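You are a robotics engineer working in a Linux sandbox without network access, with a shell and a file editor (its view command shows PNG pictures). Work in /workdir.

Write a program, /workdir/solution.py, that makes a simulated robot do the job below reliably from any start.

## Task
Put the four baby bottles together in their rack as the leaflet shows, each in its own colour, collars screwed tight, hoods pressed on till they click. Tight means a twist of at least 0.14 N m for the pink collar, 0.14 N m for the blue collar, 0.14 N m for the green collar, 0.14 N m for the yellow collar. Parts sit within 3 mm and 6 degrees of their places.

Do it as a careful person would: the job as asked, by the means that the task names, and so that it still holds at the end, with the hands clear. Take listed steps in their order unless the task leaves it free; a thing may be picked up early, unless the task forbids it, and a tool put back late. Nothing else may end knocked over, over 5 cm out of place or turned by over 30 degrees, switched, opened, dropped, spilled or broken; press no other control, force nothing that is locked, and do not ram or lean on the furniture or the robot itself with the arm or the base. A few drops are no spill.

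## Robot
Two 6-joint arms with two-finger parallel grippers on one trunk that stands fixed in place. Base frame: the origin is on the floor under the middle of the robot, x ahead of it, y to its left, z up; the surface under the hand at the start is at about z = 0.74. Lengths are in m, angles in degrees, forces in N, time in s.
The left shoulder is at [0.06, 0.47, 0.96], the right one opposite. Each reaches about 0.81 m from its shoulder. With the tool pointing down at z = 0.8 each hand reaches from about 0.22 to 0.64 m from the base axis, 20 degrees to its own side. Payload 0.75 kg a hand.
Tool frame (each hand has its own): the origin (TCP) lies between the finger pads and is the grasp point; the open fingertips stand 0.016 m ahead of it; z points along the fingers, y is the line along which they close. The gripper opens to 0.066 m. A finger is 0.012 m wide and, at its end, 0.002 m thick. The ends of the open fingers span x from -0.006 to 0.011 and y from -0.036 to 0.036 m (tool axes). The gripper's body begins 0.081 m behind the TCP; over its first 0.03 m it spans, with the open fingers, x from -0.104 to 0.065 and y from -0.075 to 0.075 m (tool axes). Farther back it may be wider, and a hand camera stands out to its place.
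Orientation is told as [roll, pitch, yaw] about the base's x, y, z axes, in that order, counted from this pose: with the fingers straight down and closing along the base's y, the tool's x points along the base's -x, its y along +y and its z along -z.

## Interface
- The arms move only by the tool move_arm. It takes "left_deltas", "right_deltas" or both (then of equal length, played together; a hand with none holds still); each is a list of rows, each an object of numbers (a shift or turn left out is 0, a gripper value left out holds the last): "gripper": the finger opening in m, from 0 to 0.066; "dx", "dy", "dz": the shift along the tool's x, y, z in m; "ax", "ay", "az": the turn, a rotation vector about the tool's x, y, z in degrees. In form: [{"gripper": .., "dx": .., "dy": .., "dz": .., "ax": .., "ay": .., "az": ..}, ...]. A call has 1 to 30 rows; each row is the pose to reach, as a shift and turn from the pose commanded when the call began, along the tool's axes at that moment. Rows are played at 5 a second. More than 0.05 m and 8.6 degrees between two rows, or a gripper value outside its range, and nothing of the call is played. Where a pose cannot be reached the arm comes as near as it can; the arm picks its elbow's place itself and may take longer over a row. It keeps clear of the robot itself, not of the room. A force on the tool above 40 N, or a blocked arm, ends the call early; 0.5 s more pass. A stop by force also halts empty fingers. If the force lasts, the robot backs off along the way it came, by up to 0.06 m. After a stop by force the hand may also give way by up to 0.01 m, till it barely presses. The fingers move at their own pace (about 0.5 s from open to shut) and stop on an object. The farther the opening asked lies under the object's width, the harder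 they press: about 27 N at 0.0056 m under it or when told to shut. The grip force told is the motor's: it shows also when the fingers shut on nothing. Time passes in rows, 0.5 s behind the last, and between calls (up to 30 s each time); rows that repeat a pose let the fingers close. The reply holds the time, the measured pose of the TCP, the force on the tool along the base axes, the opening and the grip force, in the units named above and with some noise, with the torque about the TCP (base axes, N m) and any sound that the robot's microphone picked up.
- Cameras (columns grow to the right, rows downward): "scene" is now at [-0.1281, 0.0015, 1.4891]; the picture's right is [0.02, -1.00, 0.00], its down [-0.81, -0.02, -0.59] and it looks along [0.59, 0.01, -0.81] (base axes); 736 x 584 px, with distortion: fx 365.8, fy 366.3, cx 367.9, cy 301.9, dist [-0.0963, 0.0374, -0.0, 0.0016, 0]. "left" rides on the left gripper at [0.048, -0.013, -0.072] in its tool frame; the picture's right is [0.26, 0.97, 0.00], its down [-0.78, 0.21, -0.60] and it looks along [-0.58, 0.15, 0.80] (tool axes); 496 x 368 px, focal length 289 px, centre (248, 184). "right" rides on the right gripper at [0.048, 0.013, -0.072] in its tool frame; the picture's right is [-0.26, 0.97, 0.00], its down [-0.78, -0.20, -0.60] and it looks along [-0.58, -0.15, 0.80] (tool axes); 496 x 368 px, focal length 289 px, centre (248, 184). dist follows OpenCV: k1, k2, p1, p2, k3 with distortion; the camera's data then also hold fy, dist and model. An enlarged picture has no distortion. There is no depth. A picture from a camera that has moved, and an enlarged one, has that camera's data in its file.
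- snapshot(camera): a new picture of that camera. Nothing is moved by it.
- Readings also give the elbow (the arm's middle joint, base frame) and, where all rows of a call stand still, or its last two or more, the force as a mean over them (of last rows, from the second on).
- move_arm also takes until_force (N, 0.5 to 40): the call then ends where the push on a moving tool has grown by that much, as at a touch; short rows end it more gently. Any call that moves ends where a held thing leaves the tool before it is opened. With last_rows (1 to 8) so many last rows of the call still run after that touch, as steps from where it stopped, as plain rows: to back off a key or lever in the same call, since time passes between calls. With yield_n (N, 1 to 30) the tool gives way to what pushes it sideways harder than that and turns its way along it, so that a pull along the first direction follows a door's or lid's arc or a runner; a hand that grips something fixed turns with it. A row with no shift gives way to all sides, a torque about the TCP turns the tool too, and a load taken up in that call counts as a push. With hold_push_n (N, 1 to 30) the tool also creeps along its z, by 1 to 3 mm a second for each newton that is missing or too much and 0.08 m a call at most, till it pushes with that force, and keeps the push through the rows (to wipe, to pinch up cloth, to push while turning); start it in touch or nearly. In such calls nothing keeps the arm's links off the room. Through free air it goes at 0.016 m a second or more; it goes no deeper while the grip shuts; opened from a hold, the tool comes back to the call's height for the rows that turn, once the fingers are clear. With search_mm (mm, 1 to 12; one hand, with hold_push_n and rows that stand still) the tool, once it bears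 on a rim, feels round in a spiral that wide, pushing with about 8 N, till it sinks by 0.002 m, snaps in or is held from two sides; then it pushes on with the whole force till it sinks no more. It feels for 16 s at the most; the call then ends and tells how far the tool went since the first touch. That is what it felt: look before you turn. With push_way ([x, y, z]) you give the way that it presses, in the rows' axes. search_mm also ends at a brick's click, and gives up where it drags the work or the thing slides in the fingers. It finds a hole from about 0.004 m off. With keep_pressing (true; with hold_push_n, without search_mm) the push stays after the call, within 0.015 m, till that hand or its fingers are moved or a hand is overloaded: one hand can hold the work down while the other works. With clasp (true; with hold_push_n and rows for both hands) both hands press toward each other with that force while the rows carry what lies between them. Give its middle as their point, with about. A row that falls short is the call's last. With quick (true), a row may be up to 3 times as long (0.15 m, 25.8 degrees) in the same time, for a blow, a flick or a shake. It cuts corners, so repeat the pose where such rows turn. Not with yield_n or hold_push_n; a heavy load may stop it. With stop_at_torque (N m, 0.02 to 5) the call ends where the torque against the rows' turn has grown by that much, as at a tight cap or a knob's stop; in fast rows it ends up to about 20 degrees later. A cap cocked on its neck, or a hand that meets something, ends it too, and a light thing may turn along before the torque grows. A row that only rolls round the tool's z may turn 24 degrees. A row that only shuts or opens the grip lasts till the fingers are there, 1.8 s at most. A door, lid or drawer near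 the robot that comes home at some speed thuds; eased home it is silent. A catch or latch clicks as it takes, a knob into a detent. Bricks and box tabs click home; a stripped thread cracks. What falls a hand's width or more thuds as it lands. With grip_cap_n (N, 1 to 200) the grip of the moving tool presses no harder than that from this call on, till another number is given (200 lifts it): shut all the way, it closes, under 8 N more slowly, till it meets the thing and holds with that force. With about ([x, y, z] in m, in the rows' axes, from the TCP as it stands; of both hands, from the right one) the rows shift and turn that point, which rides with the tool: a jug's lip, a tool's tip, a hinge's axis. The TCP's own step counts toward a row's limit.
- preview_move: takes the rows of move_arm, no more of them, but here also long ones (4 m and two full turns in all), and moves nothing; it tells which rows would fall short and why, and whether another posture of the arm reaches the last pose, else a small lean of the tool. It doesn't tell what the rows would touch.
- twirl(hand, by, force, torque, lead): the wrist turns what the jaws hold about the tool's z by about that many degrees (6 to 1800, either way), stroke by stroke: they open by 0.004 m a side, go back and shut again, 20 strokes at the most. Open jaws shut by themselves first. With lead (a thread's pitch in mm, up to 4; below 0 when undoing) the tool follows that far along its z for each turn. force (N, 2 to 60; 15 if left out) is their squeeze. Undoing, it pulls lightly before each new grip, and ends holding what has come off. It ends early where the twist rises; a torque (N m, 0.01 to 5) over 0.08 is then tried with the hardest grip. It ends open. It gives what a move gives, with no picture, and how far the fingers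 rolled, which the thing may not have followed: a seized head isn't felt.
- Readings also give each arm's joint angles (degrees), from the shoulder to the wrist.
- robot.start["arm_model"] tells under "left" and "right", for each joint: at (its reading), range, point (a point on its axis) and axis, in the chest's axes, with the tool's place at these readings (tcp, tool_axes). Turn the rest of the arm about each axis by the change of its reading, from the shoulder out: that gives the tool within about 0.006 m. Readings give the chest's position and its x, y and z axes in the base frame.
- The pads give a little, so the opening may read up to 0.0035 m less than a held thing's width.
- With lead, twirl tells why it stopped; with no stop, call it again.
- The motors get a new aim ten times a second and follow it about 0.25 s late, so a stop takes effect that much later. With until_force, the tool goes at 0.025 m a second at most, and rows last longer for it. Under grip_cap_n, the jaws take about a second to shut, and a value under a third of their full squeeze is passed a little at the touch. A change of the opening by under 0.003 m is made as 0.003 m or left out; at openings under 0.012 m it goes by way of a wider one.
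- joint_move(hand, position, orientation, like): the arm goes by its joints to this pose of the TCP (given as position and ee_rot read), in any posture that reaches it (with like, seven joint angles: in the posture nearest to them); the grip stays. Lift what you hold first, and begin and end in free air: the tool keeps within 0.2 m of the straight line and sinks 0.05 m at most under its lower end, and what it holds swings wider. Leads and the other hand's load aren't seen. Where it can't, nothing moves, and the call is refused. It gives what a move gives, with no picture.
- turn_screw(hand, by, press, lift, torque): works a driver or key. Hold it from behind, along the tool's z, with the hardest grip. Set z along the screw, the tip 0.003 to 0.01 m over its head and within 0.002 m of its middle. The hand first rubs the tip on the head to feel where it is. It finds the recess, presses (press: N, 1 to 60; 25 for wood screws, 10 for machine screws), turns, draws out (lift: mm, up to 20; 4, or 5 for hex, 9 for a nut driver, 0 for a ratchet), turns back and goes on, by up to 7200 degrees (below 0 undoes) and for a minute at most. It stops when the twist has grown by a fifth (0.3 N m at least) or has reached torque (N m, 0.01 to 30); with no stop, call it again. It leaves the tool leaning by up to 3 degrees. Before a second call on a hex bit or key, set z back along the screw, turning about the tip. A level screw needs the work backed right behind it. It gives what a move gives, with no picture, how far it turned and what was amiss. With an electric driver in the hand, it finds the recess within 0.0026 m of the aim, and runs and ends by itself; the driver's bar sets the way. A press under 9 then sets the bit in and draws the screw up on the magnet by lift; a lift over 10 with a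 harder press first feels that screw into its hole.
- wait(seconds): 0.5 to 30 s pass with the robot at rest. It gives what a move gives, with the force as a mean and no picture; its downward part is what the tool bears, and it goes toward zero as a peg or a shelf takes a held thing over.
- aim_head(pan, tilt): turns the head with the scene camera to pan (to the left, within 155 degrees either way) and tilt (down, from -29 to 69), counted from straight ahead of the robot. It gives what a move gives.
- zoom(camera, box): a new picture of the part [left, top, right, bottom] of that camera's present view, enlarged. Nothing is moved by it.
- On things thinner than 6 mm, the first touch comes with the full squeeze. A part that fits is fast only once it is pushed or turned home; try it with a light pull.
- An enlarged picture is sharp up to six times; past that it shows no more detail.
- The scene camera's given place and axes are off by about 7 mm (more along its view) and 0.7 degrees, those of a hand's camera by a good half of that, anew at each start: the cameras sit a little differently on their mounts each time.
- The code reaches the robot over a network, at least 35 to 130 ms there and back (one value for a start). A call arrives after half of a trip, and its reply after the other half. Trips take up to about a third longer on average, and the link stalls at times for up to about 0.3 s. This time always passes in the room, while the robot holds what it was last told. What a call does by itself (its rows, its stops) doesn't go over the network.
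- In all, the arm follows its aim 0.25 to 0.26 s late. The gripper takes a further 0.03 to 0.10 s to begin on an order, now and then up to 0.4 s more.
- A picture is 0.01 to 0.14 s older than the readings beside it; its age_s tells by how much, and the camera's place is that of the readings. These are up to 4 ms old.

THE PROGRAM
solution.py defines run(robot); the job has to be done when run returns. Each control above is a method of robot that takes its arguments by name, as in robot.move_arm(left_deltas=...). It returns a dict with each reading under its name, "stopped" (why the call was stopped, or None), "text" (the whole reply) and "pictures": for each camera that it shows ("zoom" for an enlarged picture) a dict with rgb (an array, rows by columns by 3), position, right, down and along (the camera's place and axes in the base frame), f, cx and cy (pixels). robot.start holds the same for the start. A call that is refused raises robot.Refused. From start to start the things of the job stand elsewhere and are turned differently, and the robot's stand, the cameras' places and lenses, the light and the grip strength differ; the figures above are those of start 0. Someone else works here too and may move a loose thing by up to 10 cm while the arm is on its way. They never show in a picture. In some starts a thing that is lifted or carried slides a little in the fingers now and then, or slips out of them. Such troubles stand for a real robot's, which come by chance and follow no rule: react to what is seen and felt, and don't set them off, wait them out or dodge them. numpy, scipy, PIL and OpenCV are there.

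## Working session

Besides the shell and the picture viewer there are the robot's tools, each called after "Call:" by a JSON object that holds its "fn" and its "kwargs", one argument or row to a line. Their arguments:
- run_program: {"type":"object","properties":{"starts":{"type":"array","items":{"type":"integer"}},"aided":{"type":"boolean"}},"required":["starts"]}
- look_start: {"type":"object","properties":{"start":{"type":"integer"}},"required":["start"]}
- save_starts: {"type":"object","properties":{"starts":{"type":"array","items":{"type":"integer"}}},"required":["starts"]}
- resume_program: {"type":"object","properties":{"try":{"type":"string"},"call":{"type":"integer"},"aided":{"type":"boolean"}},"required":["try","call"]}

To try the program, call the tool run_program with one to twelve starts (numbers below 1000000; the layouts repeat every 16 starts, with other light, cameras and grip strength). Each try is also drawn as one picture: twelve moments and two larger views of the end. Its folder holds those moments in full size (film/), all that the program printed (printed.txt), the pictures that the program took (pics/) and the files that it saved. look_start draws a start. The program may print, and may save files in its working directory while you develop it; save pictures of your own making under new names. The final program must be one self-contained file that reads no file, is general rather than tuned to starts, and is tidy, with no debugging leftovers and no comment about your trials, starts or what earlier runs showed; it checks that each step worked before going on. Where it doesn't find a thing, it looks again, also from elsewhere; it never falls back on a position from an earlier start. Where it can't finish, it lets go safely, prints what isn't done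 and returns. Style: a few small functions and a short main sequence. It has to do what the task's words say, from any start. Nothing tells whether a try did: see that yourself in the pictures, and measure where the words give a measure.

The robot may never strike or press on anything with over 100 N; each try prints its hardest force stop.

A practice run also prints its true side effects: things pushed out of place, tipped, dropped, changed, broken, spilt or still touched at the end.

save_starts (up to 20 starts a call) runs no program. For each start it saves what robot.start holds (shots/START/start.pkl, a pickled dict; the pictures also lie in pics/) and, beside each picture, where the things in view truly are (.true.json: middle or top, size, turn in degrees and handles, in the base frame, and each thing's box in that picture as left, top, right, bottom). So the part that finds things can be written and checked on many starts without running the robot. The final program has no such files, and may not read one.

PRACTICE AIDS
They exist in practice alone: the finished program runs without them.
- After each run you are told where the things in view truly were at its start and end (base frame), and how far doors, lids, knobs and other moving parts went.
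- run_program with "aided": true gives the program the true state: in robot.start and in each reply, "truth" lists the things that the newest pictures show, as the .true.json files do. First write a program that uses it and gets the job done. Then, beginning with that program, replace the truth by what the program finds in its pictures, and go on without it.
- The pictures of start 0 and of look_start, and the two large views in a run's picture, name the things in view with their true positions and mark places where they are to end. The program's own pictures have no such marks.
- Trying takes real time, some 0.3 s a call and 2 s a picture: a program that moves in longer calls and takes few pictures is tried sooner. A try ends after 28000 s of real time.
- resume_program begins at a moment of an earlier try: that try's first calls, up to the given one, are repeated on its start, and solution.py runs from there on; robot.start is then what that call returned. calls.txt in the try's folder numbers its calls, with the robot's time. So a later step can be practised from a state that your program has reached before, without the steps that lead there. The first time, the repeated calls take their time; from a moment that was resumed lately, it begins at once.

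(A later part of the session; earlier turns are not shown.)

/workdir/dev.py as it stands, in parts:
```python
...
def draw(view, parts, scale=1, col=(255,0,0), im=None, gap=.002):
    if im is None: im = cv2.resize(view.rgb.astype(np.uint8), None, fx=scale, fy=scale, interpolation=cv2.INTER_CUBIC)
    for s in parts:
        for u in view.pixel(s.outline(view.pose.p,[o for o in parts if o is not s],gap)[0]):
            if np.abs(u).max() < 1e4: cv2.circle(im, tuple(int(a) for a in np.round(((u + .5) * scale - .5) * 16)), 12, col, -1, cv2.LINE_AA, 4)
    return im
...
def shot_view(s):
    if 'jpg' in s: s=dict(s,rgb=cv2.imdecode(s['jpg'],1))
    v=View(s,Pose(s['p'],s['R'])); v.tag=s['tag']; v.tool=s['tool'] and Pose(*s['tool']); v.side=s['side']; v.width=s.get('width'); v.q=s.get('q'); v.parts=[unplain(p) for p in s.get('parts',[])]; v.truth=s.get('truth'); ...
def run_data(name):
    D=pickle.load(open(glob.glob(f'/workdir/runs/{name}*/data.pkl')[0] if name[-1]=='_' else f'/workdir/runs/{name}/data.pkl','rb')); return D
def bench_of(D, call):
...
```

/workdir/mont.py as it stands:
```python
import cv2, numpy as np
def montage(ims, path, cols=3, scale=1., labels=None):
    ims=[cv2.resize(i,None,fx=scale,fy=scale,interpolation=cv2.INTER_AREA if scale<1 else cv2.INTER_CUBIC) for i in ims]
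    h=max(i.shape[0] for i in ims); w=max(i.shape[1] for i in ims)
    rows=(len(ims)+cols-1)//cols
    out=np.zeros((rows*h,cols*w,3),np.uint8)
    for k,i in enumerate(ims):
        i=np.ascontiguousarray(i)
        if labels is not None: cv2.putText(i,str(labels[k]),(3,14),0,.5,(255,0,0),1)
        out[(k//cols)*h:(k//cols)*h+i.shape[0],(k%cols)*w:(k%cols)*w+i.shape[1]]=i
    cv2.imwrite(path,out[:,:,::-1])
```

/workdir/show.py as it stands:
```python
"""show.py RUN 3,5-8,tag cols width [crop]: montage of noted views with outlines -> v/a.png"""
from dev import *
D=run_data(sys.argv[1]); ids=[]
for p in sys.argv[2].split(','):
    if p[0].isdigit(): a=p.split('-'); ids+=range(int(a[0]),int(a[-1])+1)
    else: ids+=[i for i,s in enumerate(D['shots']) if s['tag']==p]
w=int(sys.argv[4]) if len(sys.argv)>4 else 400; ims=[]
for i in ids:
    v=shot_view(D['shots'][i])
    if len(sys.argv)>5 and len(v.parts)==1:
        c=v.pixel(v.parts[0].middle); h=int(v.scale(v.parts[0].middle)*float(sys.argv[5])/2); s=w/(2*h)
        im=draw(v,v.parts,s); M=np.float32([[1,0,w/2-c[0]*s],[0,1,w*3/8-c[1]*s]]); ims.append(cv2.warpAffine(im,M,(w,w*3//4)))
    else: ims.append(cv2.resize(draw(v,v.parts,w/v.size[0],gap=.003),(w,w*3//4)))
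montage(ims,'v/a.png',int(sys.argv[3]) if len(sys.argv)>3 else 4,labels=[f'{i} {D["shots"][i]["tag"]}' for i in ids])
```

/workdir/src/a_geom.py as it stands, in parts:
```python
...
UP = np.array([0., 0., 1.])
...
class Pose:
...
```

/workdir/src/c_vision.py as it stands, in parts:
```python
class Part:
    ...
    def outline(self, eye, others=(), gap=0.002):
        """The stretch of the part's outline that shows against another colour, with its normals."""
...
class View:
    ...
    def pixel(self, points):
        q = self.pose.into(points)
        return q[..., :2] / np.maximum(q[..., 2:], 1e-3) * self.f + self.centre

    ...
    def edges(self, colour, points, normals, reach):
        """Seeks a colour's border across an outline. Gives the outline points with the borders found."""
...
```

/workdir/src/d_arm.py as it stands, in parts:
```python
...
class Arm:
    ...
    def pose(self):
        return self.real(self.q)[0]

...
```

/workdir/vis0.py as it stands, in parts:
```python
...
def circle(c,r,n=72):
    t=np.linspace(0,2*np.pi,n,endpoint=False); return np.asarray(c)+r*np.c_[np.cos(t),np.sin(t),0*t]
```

Call:
{"fn": "run_program", "kwargs": {
  "starts": [0,5,12,10],
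  "aided": true
}}

```text
start 0: the program ran to its end; ended at 325 s after 246 calls; force stops 0; side effects: none; picture: runs/017_start0/film.png
truly, at the start (base frame, m): bottle rack middle [0.469, 0.14, 0.754], turned -74.0 degrees; pink feeding bottle middle [0.567, 0.327, 0.793], turned -119.0 degrees; vent tube middle [0.495, -0.335, 0.768], turned 104.0 degrees; teat middle [0.351, -0.168, 0.765], turned -90.0 degrees; blue feeding bottle middle [0.477, 0.453, 0.793], turned -73.0 degrees; vent tube middle [0.567, -0.084, 0.782], turned -90.0 degrees; teat middle [0.423, -0.085, 0.765], turned -90.0 degrees; green feeding bottle middle [0.565, 0.497, 0.793], turned -69.0 degrees; vent tube middle [0.619, -0.17, 0.768], turned -5.0 degrees; teat middle [0.424, -0.251, 0.765], turned -90.0 degrees; yellow feeding bottle middle [0.566, 0.412, 0.793], turned -44.0 degrees; vent tube middle [0.495, -0.167, 0.782], turned -90.0 degrees; teat middle [0.579, -0.336, 0.761], turned -127.0 degrees; pink collar middle [0.35, -0.267, 0.753], turned -36.0 degrees; pink hood middle [0.354, 0.495, 0.769], turned -179.0 degrees; blue collar middle [0.495, -0.084, 0.753], turned -90.0 degrees
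truly, at the end (base frame, m): bottle rack middle [0.355, 0.069, 0.754], turned -90.0 degrees; pink feeding bottle middle [0.4, 0.113, 0.798], turned -150.0 degrees; vent tube middle [0.495, -0.335, 0.768], turned 104.0 degrees; teat middle [0.351, -0.168, 0.765], turned -90.0 degrees; blue feeding bottle middle [0.4, 0.024, 0.798], turned -137.0 degrees; vent tube middle [0.567, -0.084, 0.782], turned -90.0 degrees; teat middle [0.423, -0.085, 0.765], turned -90.0 degrees; green feeding bottle middle [0.31, 0.113, 0.798], turned -130.0 degrees; vent tube middle [0.619, -0.17, 0.768], turned -5.0 degrees; teat middle [0.424, -0.251, 0.765], turned -90.0 degrees; yellow feeding bottle middle [0.309, 0.023, 0.798], turned -105.0 degrees; vent tube middle [0.495, -0.167, 0.782], turned -90.0 degrees; teat middle [0.579, -0.336, 0.761], turned -127.0 degrees; pink collar middle [0.35, -0.267, 0.753], turned -36.0 degrees; pink hood middle [0.354, 0.495, 0.769], turned -179.0 degrees; blue collar middle [0.495, -0.084, 0.753], turned -90.0 degrees
75  | T d=[2.9 -1.0 2.5] tilt 0
229s c165 #55 hold blue bottle 0.6 [-2.4 2.3 3.6] 0.58 [-3.2 2.9 4.1] [-0.076 -0.989 -0.006] 0.0375  | T d=[3.8 -4.2 -2.8] tilt 0
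229s c165 #56 locate blue ring 0.99 1 [1.122 -0.969 -0.280] 
236s c171 #57 above blue bottle [0.2 0.2 26.2]  | T d=[4.6 -3.7 -2.8] tilt 1
238s c174 #58 down blue bottle [0.6 1.9 -2.3] [0.4 0.8 3.5]  | T d=[4.2 -2.2 -3.3] tilt 1
243s c179 #59 seat blue bottle 1 0.68 [5.4 -9.4 1.3] 9.9  | T d=[3.3 -5.1 0.5] tilt 0
Trouble: the blue bottle sits askew.
250s c186 #62 survey  17 of 16 4 
== bottle t=250 call 186 cpu 39
258s c189 #63 examine blue bottle [(8, np.float64(0.75), np.float64(0.61), 0.8)] [0.546 0.066 0.191]  | T d=[3.9 -5.0 0.7] tilt 0
258s c189  plan blue bottle left 7.8 18 0.0376 blue 
261s c192 #64 at  [0.838 -0.213 0.243] [1.4 -1.5 2.6] 
265s c195 #65 hold blue bottle 0.56 [1.6 -0.7 -0.9] 0.62 [-3.1 -3.9 -0.8] [-4.8 1.1 -0.6] 0.0372  | T d=[2.2 -4.1 1.4] tilt 1
267s c198 #66 hold blue bottle 0.53 [-0.2 1.7 0.5] 0.63 [3.7 3.0 0.6] [4.6 0.2 -0.0] 0.0372  | T d=[3.6 -4.7 0.1] tilt 8
267s c198 #67 locate blue ring 0.98 1 [-0.345 0.576 -0.522] 
274s c204 #68 above blue bottle [0.2 0.2 26.2]  | T d=[3.3 -4.0 0.2] tilt 7
276s c207 #69 down blue bottle [5.9 -8.1 14.1] [5.9 -8.0 16.3]  | T d=[5.1 -6.8 -0.9] tilt 11
280s c208  rocked blue bottle [5.5 -5.0 12.4] [7.5 -10.2 7.8] 
283s c209  rocked blue bottle [-0.1 2.1 -1.3] [6.5 -6.2 3.7] 
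287s c214 #70 seat blue bottle 0.82 0.45 [6.0 -9.0 -1.1] 7.9  | T d=[4.5 -5.5 -1.6] tilt 0
Trouble: the blue bottle sits askew.
295s c221 #73 survey  17 of 16 4 
== bottle t=295 call 221 cpu 44
303s c224 #74 examine blue bottle [(9, np.float64(0.751), np.float64(0.55), 0.77)] [-0.3 0.7 2.6]  | T d=[4.2 -4.8 1.0] tilt 0
303s c224  plan blue bottle left 8.3 19 0.0376 blue 
308s c229 #75 at  [0.483 -0.145 0.390] [1.6 -2.5 2.4] 
311s c232 #76 hold blue bottle 0.54 [0.899 -0.872 -0.561] 0.75 [3.6 -2.6 -0.3] [1.6 3.7 -0.3] 0.0372  | T d=[2.9 -4.0 1.5] tilt 1
314s c235 #77 hold blue bottle 0.56 [0.308 0.034 -0.084] 0.56 [-1.5 3.9 0.8] [1.1 -3.4 -0.0] 0.0372  | T d=[2.2 -4.5 0.2] tilt 6
314s c235 #78 locate blue ring 0.95 0.93 [0.413 0.322 -0.152] 
318s c238 #79 above blue bottle [0.1 -0.5 26.4]  | T d=[2.7 -3.5 0.4] tilt 6
321s c241 #80 down blue bottle [-0.269 -0.983 0.965] [0.7 -2.4 10.1]  | T d=[2.3 -1.7 -0.0] tilt 3
325s c246 #81 seat blue bottle 0.89 0.49 [4.4 -4.7 -0.6] 5.8  | T d=[3.8 -3.8 -0.8] tilt 0
== bottle t=325 call 246 cpu 46
== vent t=325 call 246 cpu 46

start 5: the program ran to its end; ended at 224 s after 155 calls; force stops 0; side effects: bb bottle0 is still touched; picture: runs/017_start5/film.png
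truly, at the start (base frame, m): bottle rack middle [0.563, 0.028, 0.754], turned -91.0 degrees; pink feeding bottle middle [0.66, 0.222, 0.793], turned -120.0 degrees; vent tube middle [0.668, -0.352, 0.782], turned -93.0 degrees; teat middle [0.448, -0.242, 0.765], turned -50.0 degrees; blue feeding bottle middle [0.549, 0.349, 0.793], turned 170.0 degrees; vent tube middle [0.709, -0.224, 0.757], turned 132.0 degrees; teat middle [0.533, -0.179, 0.765], turned -93.0 degrees; green feeding bottle middle [0.686, 0.394, 0.793], turned 92.0 degrees; vent tube middle [0.71, -0.283, 0.756], turned -91.0 degrees; teat middle [0.524, -0.344, 0.765], turned -93.0 degrees; yellow feeding bottle middle [0.66, 0.307, 0.793], turned -45.0 degrees; vent tube middle [0.62, -0.3, 0.756], turned -91.0 degrees; teat middle [0.653, -0.432, 0.761], turned -48.0 degrees; pink collar middle [0.452, -0.34, 0.753], turned -93.0 degrees; pink hood middle [0.473, 0.406, 0.769], turned -104.0 degrees; blue collar middle [0.605, -0.183, 0.753], turned -93.0 degrees
truly, at the end (base frame, m): bottle rack middle [0.451, 0.003, 0.754], turned -90.0 degrees; pink feeding bottle middle [0.443, 0.007, 0.904], turned -151.0 degrees; vent tube middle [0.668, -0.352, 0.782], turned -93.0 degrees; teat middle [0.448, -0.242, 0.765], turned -50.0 degrees; blue feeding bottle middle [0.549, 0.349, 0.793], turned 170.0 degrees; vent tube middle [0.709, -0.224, 0.757], turned 132.0 degrees; teat middle [0.533, -0.179, 0.765], turned -93.0 degrees; green feeding bottle middle [0.407, 0.048, 0.798], turned 47.0 degrees; vent tube middle [0.71, -0.283, 0.756], turned -91.0 degrees; teat middle [0.524, -0.344, 0.765], turned -93.0 degrees; yellow feeding bottle middle [0.406, -0.042, 0.798], turned -90.0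 degrees; vent tube middle [0.62, -0.3, 0.756], turned -91.0 degrees; teat middle [0.653, -0.432, 0.761], turned -48.0 degrees; pink collar middle [0.452, -0.34, 0.753], turned -93.0 degrees; pink hood middle [0.473, 0.406, 0.769], turned -104.0 degrees; blue collar middle [0.605, -0.183, 0.753], turned -93.0 degrees
d=[3.2 -1.7 2.3] tilt 0
== bottle t=197 call 136 cpu 37
202s c139 #50 examine pink bottle [(0, np.float64(0.748), np.float64(0.71), 0.98)] [-4.8 1.8 4.8]  | T d=[0.5 2.1 3.8] tilt 0
202s c139  plan pink bottle left 2.5 30 0.0376 pink 
204s c142 #51 at  [0.533 0.517 -1.214] [2.5 -0.7 2.1] 
208s c145 #52 hold pink bottle 0.82 [0.355 0.091 -0.352] 0.84 [-0.856 -0.279 0.305] [-0.695 -1.166 0.003] 0.0374  | T d=[0.3 1.9 4.2] tilt 0
212s c148 #53 hold pink bottle 0.79 [0.473 0.018 0.096] 0.79 [2.4 -0.3 -1.0] [1.8 2.1 -0.0] 0.0374  | T d=[2.0 -1.2 0.7] tilt 0
212s c148 #54 locate pink ring 0 0 [-1.1 -18.0 0.0] 
Trouble: the pink ring is not where it was.
216s c152 #57 survey  17 of 17 6 
== bottle t=216 call 152 cpu 41
223s c155 #58 hold pink bottle 0.79 [-1.5 -0.2 4.3] 0.85 [-2.9 -0.0 5.0] [-1.5 -1.4 -0.0] 0.0374  | T d=[2.8 -1.2 0.6] tilt 4
223s c155 #59 locate pink ring 0.1 0 [3.8 -1.9 0.0] 
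Trouble: the pink ring is not where it was.
Traceback (most recent call last):
  File "solution.py", line 1546, in run
    try: _run(proxy)
         ~~~~^^^^^^^
  File "solution.py", line 1473, in run
    persist(bench, lambda bench: next_move(bench, kind), 10)
    ~~~~~~~^^^^^^^^^^^^^^^^^^^^^^^^^^^^^^^^^^^^^^^^^^^^^^^^^
  File "solution.py", line 1457, in persist
    recover(bench, in_a_row % 2 == 0)
    ~~~~~~~^^^^^^^^^^^^^^^^^^^^^^^^^^
  File "solution.py", line 1447, in recover
    set_down(bench, arm)
    ~~~~~~~~^^^^^^^^^^^^
  File "solution.py", line 1216, in set_down
    for place in places[bench.origin.p[2] > FLOOR + 0.015 and len(places) > 1:]:
                 ~~~~~~^^^^^^^^^^^^^^^^^^^^^^^^^^^^^^^^^^^^^^^^^^^^^^^^^^^^^^^^
TypeError: slice indices must be integers or None or have an __index__ method
Traceback (most recent call last):
  File "solution.py", line 1546, in run
    try: _run(proxy)
         ~~~~^^^^^^^
  File "solution.py", line 1473, in run
    persist(bench, lambda bench: next_move(bench, kind), 10)
    ~~~~~~~^^^^^^^^^^^^^^^^^^^^^^^^^^^^^^^^^^^^^^^^^^^^^^^^^
  File "solution.py", line 1457, in persist
    recover(bench, in_a_row % 2 == 0)
    ~~~~~~~^^^^^^^^^^^^^^^^^^^^^^^^^^
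  File "solution.py", line 1447, in recover
    set_down(bench, arm)
    ~~~~~~~~^^^^^^^^^^^^
  File "solution.py", line 1216, in set_down
    for place in places[bench.origin.p[2] > FLOOR + 0.015 and len(places) > 1:]:
                 ~~~~~~^^^^^^^^^^^^^^^^^^^^^^^^^^^^^^^^^^^^^^^^^^^^^^^^^^^^^^^^
TypeError: slice indices must be integers or None or have an __index__ method

start 12: the program ran to its end; ended at 201 s after 136 calls; force stops 0; side effects: bb bottle3 is still touched; picture: runs/017_start12/film.png
truly, at the start (base frame, m): bottle rack middle [0.606, 0.048, 0.754], turned -74.0 degrees; pink feeding bottle middle [0.634, 0.22, 0.793], turned -121.0 degrees; vent tube middle [0.584, -0.428, 0.752], turned -166.0 degrees; teat middle [0.457, -0.273, 0.765], turned -90.0 degrees; blue feeding bottle middle [0.525, 0.347, 0.793], turned -99.0 degrees; vent tube middle [0.673, -0.19, 0.782], turned -90.0 degrees; teat middle [0.529, -0.19, 0.765], turned -90.0 degrees; green feeding bottle middle [0.638, 0.39, 0.793], turned -71.0 degrees; vent tube middle [0.673, -0.308, 0.756], turned 175.0 degrees; teat middle [0.541, -0.342, 0.765], turned 15.0 degrees; yellow feeding bottle middle [0.636, 0.305, 0.793], turned -46.0 degrees; vent tube middle [0.601, -0.273, 0.782], turned -90.0 degrees; teat middle [0.61, -0.333, 0.765], turned -124.0 degrees; pink collar middle [0.466, -0.436, 0.749], turned 88.0 degrees; pink hood middle [0.448, 0.395, 0.769], turned -91.0 degrees; blue collar middle [0.601, -0.19, 0.753], turned -90.0 degrees
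truly, at the end (base frame, m): bottle rack middle [0.451, 0.003, 0.754], turned -90.0 degrees; vent tube middle [0.584, -0.428, 0.752], turned -166.0 degrees; teat middle [0.457, -0.273, 0.765], turned -90.0 degrees; blue feeding bottle middle [0.525, 0.347, 0.793], turned -99.0 degrees; vent tube middle [0.673, -0.19, 0.782], turned -90.0 degrees; teat middle [0.529, -0.19, 0.765], turned -90.0 degrees; green feeding bottle middle [0.406, 0.047, 0.798], turned -101.0 degrees; vent tube middle [0.673, -0.308, 0.756], turned 175.0 degrees; teat middle [0.541, -0.342, 0.765], turned 15.0 degrees; yellow feeding bottle middle [0.343, -0.068, 0.922], turned -93.0 degrees; vent tube middle [0.601, -0.273, 0.782], turned -90.0 degrees; teat middle [0.61, -0.333, 0.765], turned -124.0 degrees; pink collar middle [0.466, -0.436, 0.749], turned 88.0 degrees; pink hood middle [0.448, 0.395, 0.769], turned -91.0 degrees; blue collar middle [0.601, -0.19, 0.753], turned -90.0 degrees; blue hood middle [0.539, 0.222, 0.769], turned -91.0 degrees
37
177s c120 #40 examine yellow bottle [(0, np.float64(0.746), np.float64(0.89), 1.0)] [-2.0 -0.8 3.1]  | T d=[-0.6 2.0 2.1] tilt 0
177s c120  plan yellow bottle left 1.1 20 0.0376 yellow 
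180s c123 #41 at  [0.481 -0.156 0.445] [2.4 -1.0 2.7] 
183s c126 #42 hold yellow bottle 0.77 [-0.342 -0.222 0.507] 0.8 [-2.3 0.9 0.8] [0.5 -2.6 -0.0] 0.0382  | T d=[-1.1 1.8 1.9] tilt 0
188s c129 #43 hold yellow bottle 0.69 [0.097 0.168 0.515] 0.7 [0.763 -0.168 0.518] [0.625 1.229 -0.015] 0.0382  | T d=[0.944 0.802 -0.211] tilt 1
188s c129 #44 locate yellow ring 0.38 0.89 [2.1 0.6 -0.4] 
Trouble: the yellow ring is not where it was.
193s c133 #47 survey  18 of 18 3 
== bottle t=193 call 133 cpu 40
201s c136 #48 hold yellow bottle 0.64 [-0.075 -0.289 0.528] 0.63 [0.531 -0.387 0.478] [0.615 0.816 -0.004] 0.0382  | T d=[0.763 0.411 -0.935] tilt 2
201s c136 #49 locate yellow ring 0.38 0.8 [1.5 0.5 -0.2] 
Trouble: the yellow ring is not where it was.
Traceback (most recent call last):
  File "solution.py", line 1546, in run
    try: _run(proxy)
         ~~~~^^^^^^^
  File "solution.py", line 1473, in run
    persist(bench, lambda bench: next_move(bench, kind), 10)
    ~~~~~~~^^^^^^^^^^^^^^^^^^^^^^^^^^^^^^^^^^^^^^^^^^^^^^^^^
  File "solution.py", line 1457, in persist
    recover(bench, in_a_row % 2 == 0)
    ~~~~~~~^^^^^^^^^^^^^^^^^^^^^^^^^^
  File "solution.py", line 1447, in recover
    set_down(bench, arm)
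    ~~~~~~~~^^^^^^^^^^^^
  File "solution.py", line 1216, in set_down
    for place in places[bench.origin.p[2] > FLOOR + 0.015 and len(places) > 1:]:
                 ~~~~~~^^^^^^^^^^^^^^^^^^^^^^^^^^^^^^^^^^^^^^^^^^^^^^^^^^^^^^^^
TypeError: slice indices must be integers or None or have an __index__ method
Traceback (most recent call last):
  File "solution.py", line 1546, in run
    try: _run(proxy)
         ~~~~^^^^^^^
  File "solution.py", line 1473, in run
    persist(bench, lambda bench: next_move(bench, kind), 10)
    ~~~~~~~^^^^^^^^^^^^^^^^^^^^^^^^^^^^^^^^^^^^^^^^^^^^^^^^^
  File "solution.py", line 1457, in persist
    recover(bench, in_a_row % 2 == 0)
    ~~~~~~~^^^^^^^^^^^^^^^^^^^^^^^^^^
  File "solution.py", line 1447, in recover
    set_down(bench, arm)
    ~~~~~~~~^^^^^^^^^^^^
  File "solution.py", line 1216, in set_down
    for place in places[bench.origin.p[2] > FLOOR + 0.015 and len(places) > 1:]:
                 ~~~~~~^^^^^^^^^^^^^^^^^^^^^^^^^^^^^^^^^^^^^^^^^^^^^^^^^^^^^^^^
TypeError: slice indices must be integers or None or have an __index__ method

start 10: the program ran to its end; ended at 221 s after 164 calls; force stops 0; side effects: bb bottle3 is still touched; picture: runs/017_start10/film.png
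truly, at the start (base frame, m): bottle rack middle [0.482, -0.039, 0.754], turned 79.0 degrees; pink feeding bottle middle [0.61, 0.122, 0.793], turned -120.0 degrees; vent tube middle [0.634, -0.52, 0.768], turned -153.0 degrees; teat middle [0.407, -0.373, 0.765], turned -90.0 degrees; blue feeding bottle middle [0.515, 0.292, 0.793], turned -95.0 degrees; vent tube middle [0.623, -0.29, 0.782], turned -90.0 degrees; teat middle [0.479, -0.29, 0.765], turned -90.0 degrees; green feeding bottle middle [0.61, 0.292, 0.793], turned -70.0 degrees; vent tube middle [0.623, -0.373, 0.782], turned -90.0 degrees; teat middle [0.412, -0.576, 0.761], turned -13.0 degrees; yellow feeding bottle middle [0.58, 0.203, 0.793], turned 17.0 degrees; vent tube middle [0.551, -0.373, 0.782], turned -90.0 degrees; teat middle [0.551, -0.456, 0.765], turned -90.0 degrees; pink collar middle [0.407, -0.456, 0.753], turned -90.0 degrees; pink hood middle [0.412, 0.307, 0.769], turned 107.0 degrees; blue collar middle [0.551, -0.29, 0.753], turned -90.0 degrees
truly, at the end (base frame, m): bottle rack middle [0.401, -0.034, 0.754], turned 90.0 degrees; pink feeding bottle middle [0.61, 0.122, 0.793], turned -120.0 degrees; vent tube middle [0.634, -0.52, 0.768], turned -153.0 degrees; teat middle [0.407, -0.373, 0.765], turned -90.0 degrees; blue feeding bottle middle [0.355, 0.012, 0.798], turned -138.0 degrees; vent tube middle [0.623, -0.29, 0.782], turned -90.0 degrees; teat middle [0.479, -0.29, 0.765], turned -90.0 degrees; green feeding bottle middle [0.61, 0.292, 0.793], turned -70.0 degrees; vent tube middle [0.623, -0.373, 0.782], turned -90.0 degrees; teat middle [0.412, -0.576, 0.761], turned -13.0 degrees; yellow feeding bottle middle [0.387, -0.03, 0.905], turned 16.0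 degrees; vent tube middle [0.551, -0.373, 0.782], turned -90.0 degrees; teat middle [0.551, -0.456, 0.765], turned -90.0 degrees; pink collar middle [0.407, -0.456, 0.753], turned -90.0 degrees; pink hood middle [0.412, 0.307, 0.769], turned 107.0 degrees; blue collar middle [0.551, -0.29, 0.753], turned -90.0 degrees
-0.1 26.5]  | T d=[5.9 -0.1 2.5] tilt 0
190s c139 #46 down yellow bottle [-0.4 0.3 1.5] [0.0 -2.1 15.5]  | T d=[5.8 0.4 1.5] tilt 0
195s c144 #47 seat yellow bottle 0.96 0.61 [8.3 -2.4 2.9] 7.3  | T d=[8.6 -0.2 2.5] tilt 0
Trouble: the yellow bottle sits askew.
202s c151 #50 survey  19 of 18 1 
== bottle t=202 call 151 cpu 39
210s c154 #51 examine yellow bottle [(11, np.float64(0.753), np.float64(0.56), 0.83)] [-0.040 -1.097 0.149]  | T d=[8.6 -1.3 2.7] tilt 0
210s c154  plan yellow bottle left 10.2 26 0.0376 yellow 
214s c158 #52 at  [0.581 -0.527 1.103] [-3.2 4.0 0.3] 
218s c161 #53 hold yellow bottle 0.45 [2.8 -0.9 -1.4] 0.64 [8.3 -2.8 -2.6] [4.8 6.5 0.1] 0.0385  | T d=[7.2 1.2 3.0] tilt 0
220s c164 #54 hold yellow bottle 0.76 [-0.6 -1.3 0.1] 0.76 [-0.8 -1.5 0.2] [-1.120 0.388 0.004] 0.0385  | T d=[6.9 -0.3 2.4] tilt 3
220s c164 #55 locate yellow ring 0.38 0.85 [0.875 0.394 -0.418] 
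Trouble: the yellow ring is not where it was.
Traceback (most recent call last):
  File "solution.py", line 1546, in run
    try: _run(proxy)
         ~~~~^^^^^^^
  File "solution.py", line 1473, in run
    persist(bench, lambda bench: next_move(bench, kind), 10)
    ~~~~~~~^^^^^^^^^^^^^^^^^^^^^^^^^^^^^^^^^^^^^^^^^^^^^^^^^
  File "solution.py", line 1457, in persist
    recover(bench, in_a_row % 2 == 0)
    ~~~~~~~^^^^^^^^^^^^^^^^^^^^^^^^^^
  File "solution.py", line 1447, in recover
    set_down(bench, arm)
    ~~~~~~~~^^^^^^^^^^^^
  File "solution.py", line 1216, in set_down
    for place in places[bench.origin.p[2] > FLOOR + 0.015 and len(places) > 1:]:
                 ~~~~~~^^^^^^^^^^^^^^^^^^^^^^^^^^^^^^^^^^^^^^^^^^^^^^^^^^^^^^^^
TypeError: slice indices must be integers or None or have an __index__ method
Traceback (most recent call last):
  File "solution.py", line 1546, in run
    try: _run(proxy)
         ~~~~^^^^^^^
  File "solution.py", line 1473, in run
    persist(bench, lambda bench: next_move(bench, kind), 10)
    ~~~~~~~^^^^^^^^^^^^^^^^^^^^^^^^^^^^^^^^^^^^^^^^^^^^^^^^^
  File "solution.py", line 1457, in persist
    recover(bench, in_a_row % 2 == 0)
    ~~~~~~~^^^^^^^^^^^^^^^^^^^^^^^^^^
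  File "solution.py", line 1447, in recover
    set_down(bench, arm)
    ~~~~~~~~^^^^^^^^^^^^
  File "solution.py", line 1216, in set_down
    for place in places[bench.origin.p[2] > FLOOR + 0.015 and len(places) > 1:]:
                 ~~~~~~^^^^^^^^^^^^^^^^^^^^^^^^^^^^^^^^^^^^^^^^^^^^^^^^^^^^^^^^
TypeError: slice indices must be integers or None or have an __index__ method
```

```bash
cd /workdir && head -70 runs/017_start0/printed.txt | cut -c1-190 | grep -v " cal "; python3 show.py 017_start0 55-59,63,65,66 4 400
```

```text
8s c13 #2 survey  20 of 20 4 
18s c15  adjust  [12, 12, 8, 4] [0.1 0.9 1.5] 
 [-1.1 -0.1 -0.3 2.6 0.5 -1.3 0.0 0.0 -0.3 0.6 -0.2 0.0 0.0 0.0] 
 [0.000 0.000 0.000 0.000 0.000 0.000 0.000 0.000 0.000 0.000 0.000 0.000 0.000 0.000] [0.3 -1.1 -21.1 0.1 0.1 -0.2] 
21s c17  adjust  [12, 12, 8, 4, 1] [0.1 1.0 1.6] 
 [-0.5 -0.2 0.0 1.9 -0.1 -0.4 -0.0 -0.0 0.6 0.9 -0.7 0.2 -0.0 0.0] 
 [0.000 0.000 0.000 0.000 0.000 0.000 0.000 0.000 0.000 0.000 0.000 0.000 0.000 0.000] [1.4 -0.7 -21.0 0.1 0.1 -0.3] 
31s c21  adjust  [12, 12, 8, 4, 1, 7, 10] [0.2 1.3 2.5] 
 [-0.3 0.1 -0.5 2.3 0.3 -0.2 -0.0 -0.0 1.8 4.0 -1.3 0.0 -0.1 -0.0] 
 [0.000 0.000 0.000 0.000 0.000 0.000 0.000 0.000 0.000 0.000 0.000 0.000 0.000 0.000] [2.8 2.7 -22.8 0.3 0.0 -0.5] 
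48s c29  adjust  [12, 12, 8, 4, 1, 7, 10, 12, 6, 4, 3] [0.3 1.6 6.4] 
 [-0.8 0.1 -0.7 2.1 0.3 -0.7 0.0 -0.1 2.1 4.1 0.2 0.0 -0.2 -0.0] 
 [0.000 0.000 0.000 0.000 0.000 0.000 0.000 0.000 0.000 0.000 0.000 0.000 0.000 0.000] [-1.7 4.5 -19.8 0.6 0.1 -0.5] 
56s c32  adjust  [12, 12, 8, 4, 1, 7, 10, 12, 6, 4, 3, 7] [0.4 1.6 6.5] 
 [-0.9 0.2 -0.8 2.1 0.3 -0.7 0.0 -0.1 2.1 4.1 0.2 0.0 -0.2 -0.0] 
 [1.5 0.1 0.1 -3.8 0.1 -1.4 -0.0 -0.0 0.0 0.0 0.0 0.0 0.0 -0.0] [-1.4 4.1 -19.2 0.6 0.1 -0.5] 
60s c34  adjust  [12, 12, 8, 4, 1, 7, 10, 12, 6, 4, 3, 7, 8] [0.4 1.5 6.6] 
 [-1.1 0.2 -0.9 2.1 0.3 -0.7 0.0 -0.1 2.1 4.1 0.2 0.0 -0.2 -0.0] 
 [1.0 0.5 -0.6 -3.3 0.4 -2.1 -0.0 0.0 0.0 1.0 1.3 0.2 0.0 -0.0] [-1.0 3.2 -18.4 0.6 -0.0 -0.6] 
72s c38  adjust  [12, 12, 8, 4, 1, 7, 10, 12, 6, 4, 3, 7, 8, 1, 8] [0.4 1.5 6.6] 
 [-1.0 0.2 -0.8 2.1 0.3 -0.7 0.0 -0.1 2.2 4.2 0.0 0.0 -0.2 -0.0] 
 [0.8 1.3 -1.5 -3.6 0.6 -2.3 0.0 0.0 2.5 4.5 -0.4 0.0 -0.0 -0.1] [-0.1 2.0 -18.5 0.6 -0.1 -0.6] 
88s c46  adjust  [12, 12, 8, 4, 1, 7, 10, 12, 6, 4, 3, 7, 8, 1, 8, 6, 8, 9, 4] [0.5 1.6 6.9] 
 [-0.7 0.4 -1.0 2.0 0.4 -0.6 0.0 -0.0 2.3 4.2 -1.0 0.1 -0.3 -0.0] 
 [0.7 0.6 -0.3 -3.2 0.1 -2.1 0.0 -0.0 2.8 4.6 -0.8 0.0 -0.1 -0.1] [-0.2 0.2 -20.0 0.3 0.1 -0.4] 
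94s c56 #21 survey  20 of 20 4 
== rack t=94 call 56 cpu 25
94s c56  rack  [0.471 0.138 0.749] 15.89 [0.354 0.063 0.749] 0.2694 
104s c59 #22 rings  0.5 [0.714 1.000 0.000] 
109s c65 #23 at  [-0.199 0.145 1.195] [-0.1 1.5 2.6] 
116s c68 #24 drawn  left [3.0 2.6 -3.2] [7.6 -9.5 0.1] None 
124s c78 #27 survey  20 of 20 4 
124s c78  rack  [0.356 0.067 0.749] 0.2465 [0.354 0.063 0.749] 0.2694 
== bottle t=124 call 78 cpu 29
133s c81 #28 examine pink bottle [(0, np.float64(0.746), np.float64(0.71), 1.0)] [-0.8 0.4 2.8]  | T d=[2.9 -2.1 1.8] tilt 0
133s c81  plan pink bottle left 0.4 15 0.0376 pink 
138s c86 #29 at  [0.664 0.367 -0.109] [1.4 -0.5 2.4] 
141s c89 #30 hold pink bottle 0.85 [-0.638 -0.812 0.425] 0.83 [-1.7 -1.1 0.4] [-1.258 -1.273 -0.008] 0.0372  | T d=[2.5 -1.9 2.0] tilt 0
145s c92 #31 hold pink bottle 0.78 [0.970 0.479 -0.385] 0.78 [1.3 0.5 -0.3] [0.973 0.360 0.006] 0.0372  | T d=[2.1 -2.5 1.0] tilt 1
145s c92 #32 locate pink ring 1 0.95 [1.7 -1.0 0.6] 
147s c94 #33 above pink bottle [-0.1 -0.1 24.6]  | T d=[2.2 -2.2 0.6] tilt 1
150s c97 #34 down pink bottle [0.047 -0.376 0.623] [0.8 -1.6 6.7]  | T d=[2.3 -2.6 0.6] tilt 0
154s c102 #35 seat pink bottle 0.98 0.68 [5.7 -5.4 0.6] 6.8  | T d=[3.6 -3.9 0.3] tilt 0
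== bottle t=154 call 102 cpu 32
159s c105 #36 examine yellow bottle [(0, np.float64(0.746), np.float64(0.89), 1.0)] [-1.1 0.1 3.2]  | T d=[2.9 -1.6 2.2] tilt 0
159s c105  plan yellow bottle left 0.5 10 0.0376 yellow 
162s c108 #37 at  [0.301 -0.342 0.047] [1.6 -0.3 2.8] 
165s c111 #38 hold yellow bottle 0.86 [-0.173 0.350 0.647] 0.88 [-0.374 0.528 0.575] [0.421 -0.338 -0.002] 0.0372  | T d=[2.9 -0.9 1.7] tilt 0
170s c114 #39 hold yellow bottle 0.61 [-0.896 1.136 0.515] 0.65 [-2.4 1.4 1.3] [-1.6 -2.2 0.0] 0.0372  | T d=[2.2 -3.2 0.1] tilt 1
170s c114 #40 locate yellow ring 1 0.94 [1.1 -2.0 -0.6] 
175s c118 #41 above yellow bottle [0.0 -0.2 26.7]  | T d=[3.0 -2.6 -0.3] tilt 1
178s c121 #42 down yellow bottle [0.108 -0.888 -0.705] [1.9 -1.0 11.6]  | T d=[2.1 -3.3 -0.7] tilt 1
182s c126 #43 seat yellow bottle 0.87 0.53 [5.0 -7.2 1.2] 6.8  | T d=[4.4 -6.1 0.8] tilt 0
== bottle t=182 call 126 cpu 34
```

View /workdir/v/a.png

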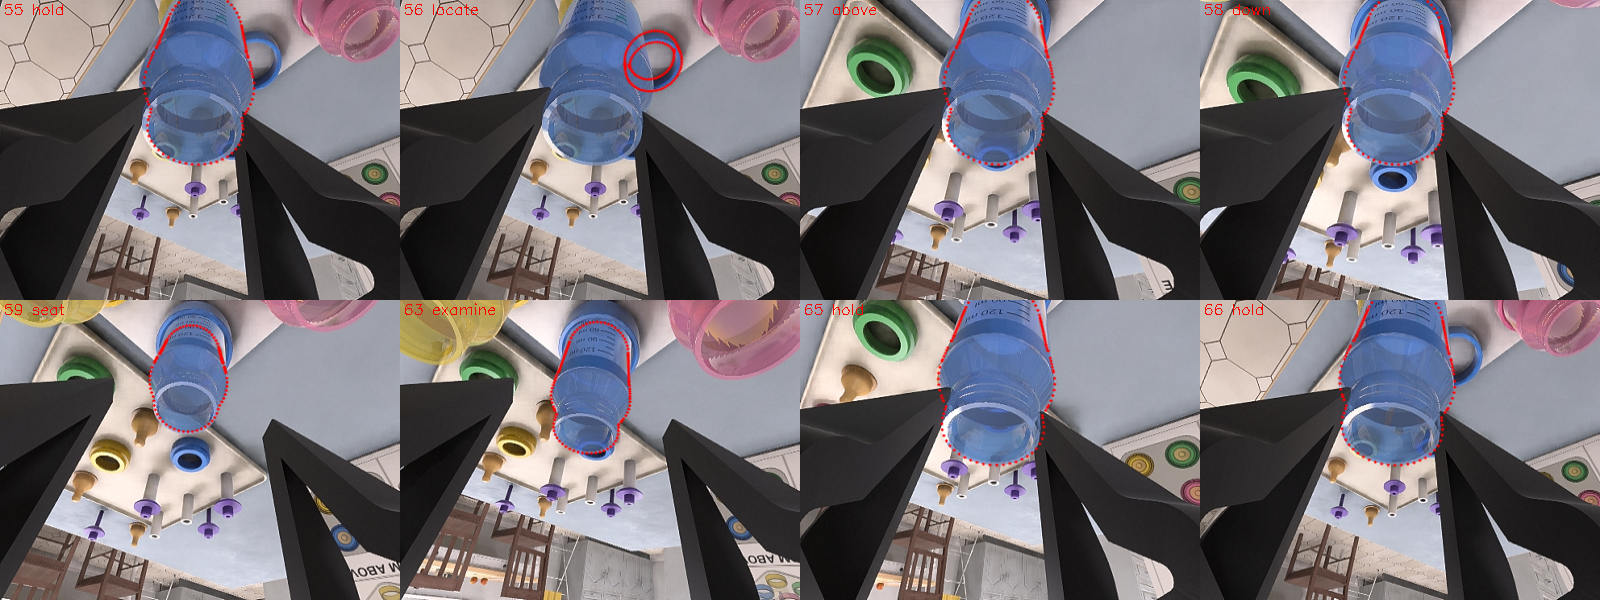

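```bash
cd /workdir && cat > t11.py <<'EOF'
from dev import *
D=run_data('017_start0'); ims=[]
for i,call,c in ((35,102,'pink'),(43,126,'yellow'),(59,186,'blue')):
    v=shot_view(D['shots'][i]); b=bench_of(D,call); ring=b.stacks[c][0]; part=Part('bottle',c,Pose(ring.pose.p-UP*.0005))
    s=4; im=draw(v,[part,ring],s,(0,255,0)); im=draw(v,v.parts,s,im=im)
    pts,n=part.outline(v.pose.p,[ring],.0015); p,f,a=v.edges(c,pts,n,6)
    for u in f: cv2.circle(im,tuple(int(x) for x in (u+.5)*s),2,(0,0,255),-1)
    m=v.pixel(part.middle)*s; ims.append(cv2.warpAffine(im,np.float32([[1,0,260-m[0]],[0,1,300-m[1]]]),(520,700)))
montage(ims,'v/a.png',3)
EOF
python3 t11.py; python3 show.py 017_start5 54,59 2 400; cp v/a.png v/b.png; python3 show.py 017_start12 44,49 2 400; cp v/a.png v/c.png;  python3 t11.py; python3 -c "
import cv2,numpy as np
a,b,c=[cv2.imread(f'v/{x}.png') for x in 'abc']; d=np.hstack([b,c])[:,:a.shape[1]]; cv2.imwrite('v/a.png',np.vstack([a,d]))"
```

```text
(no output)
```

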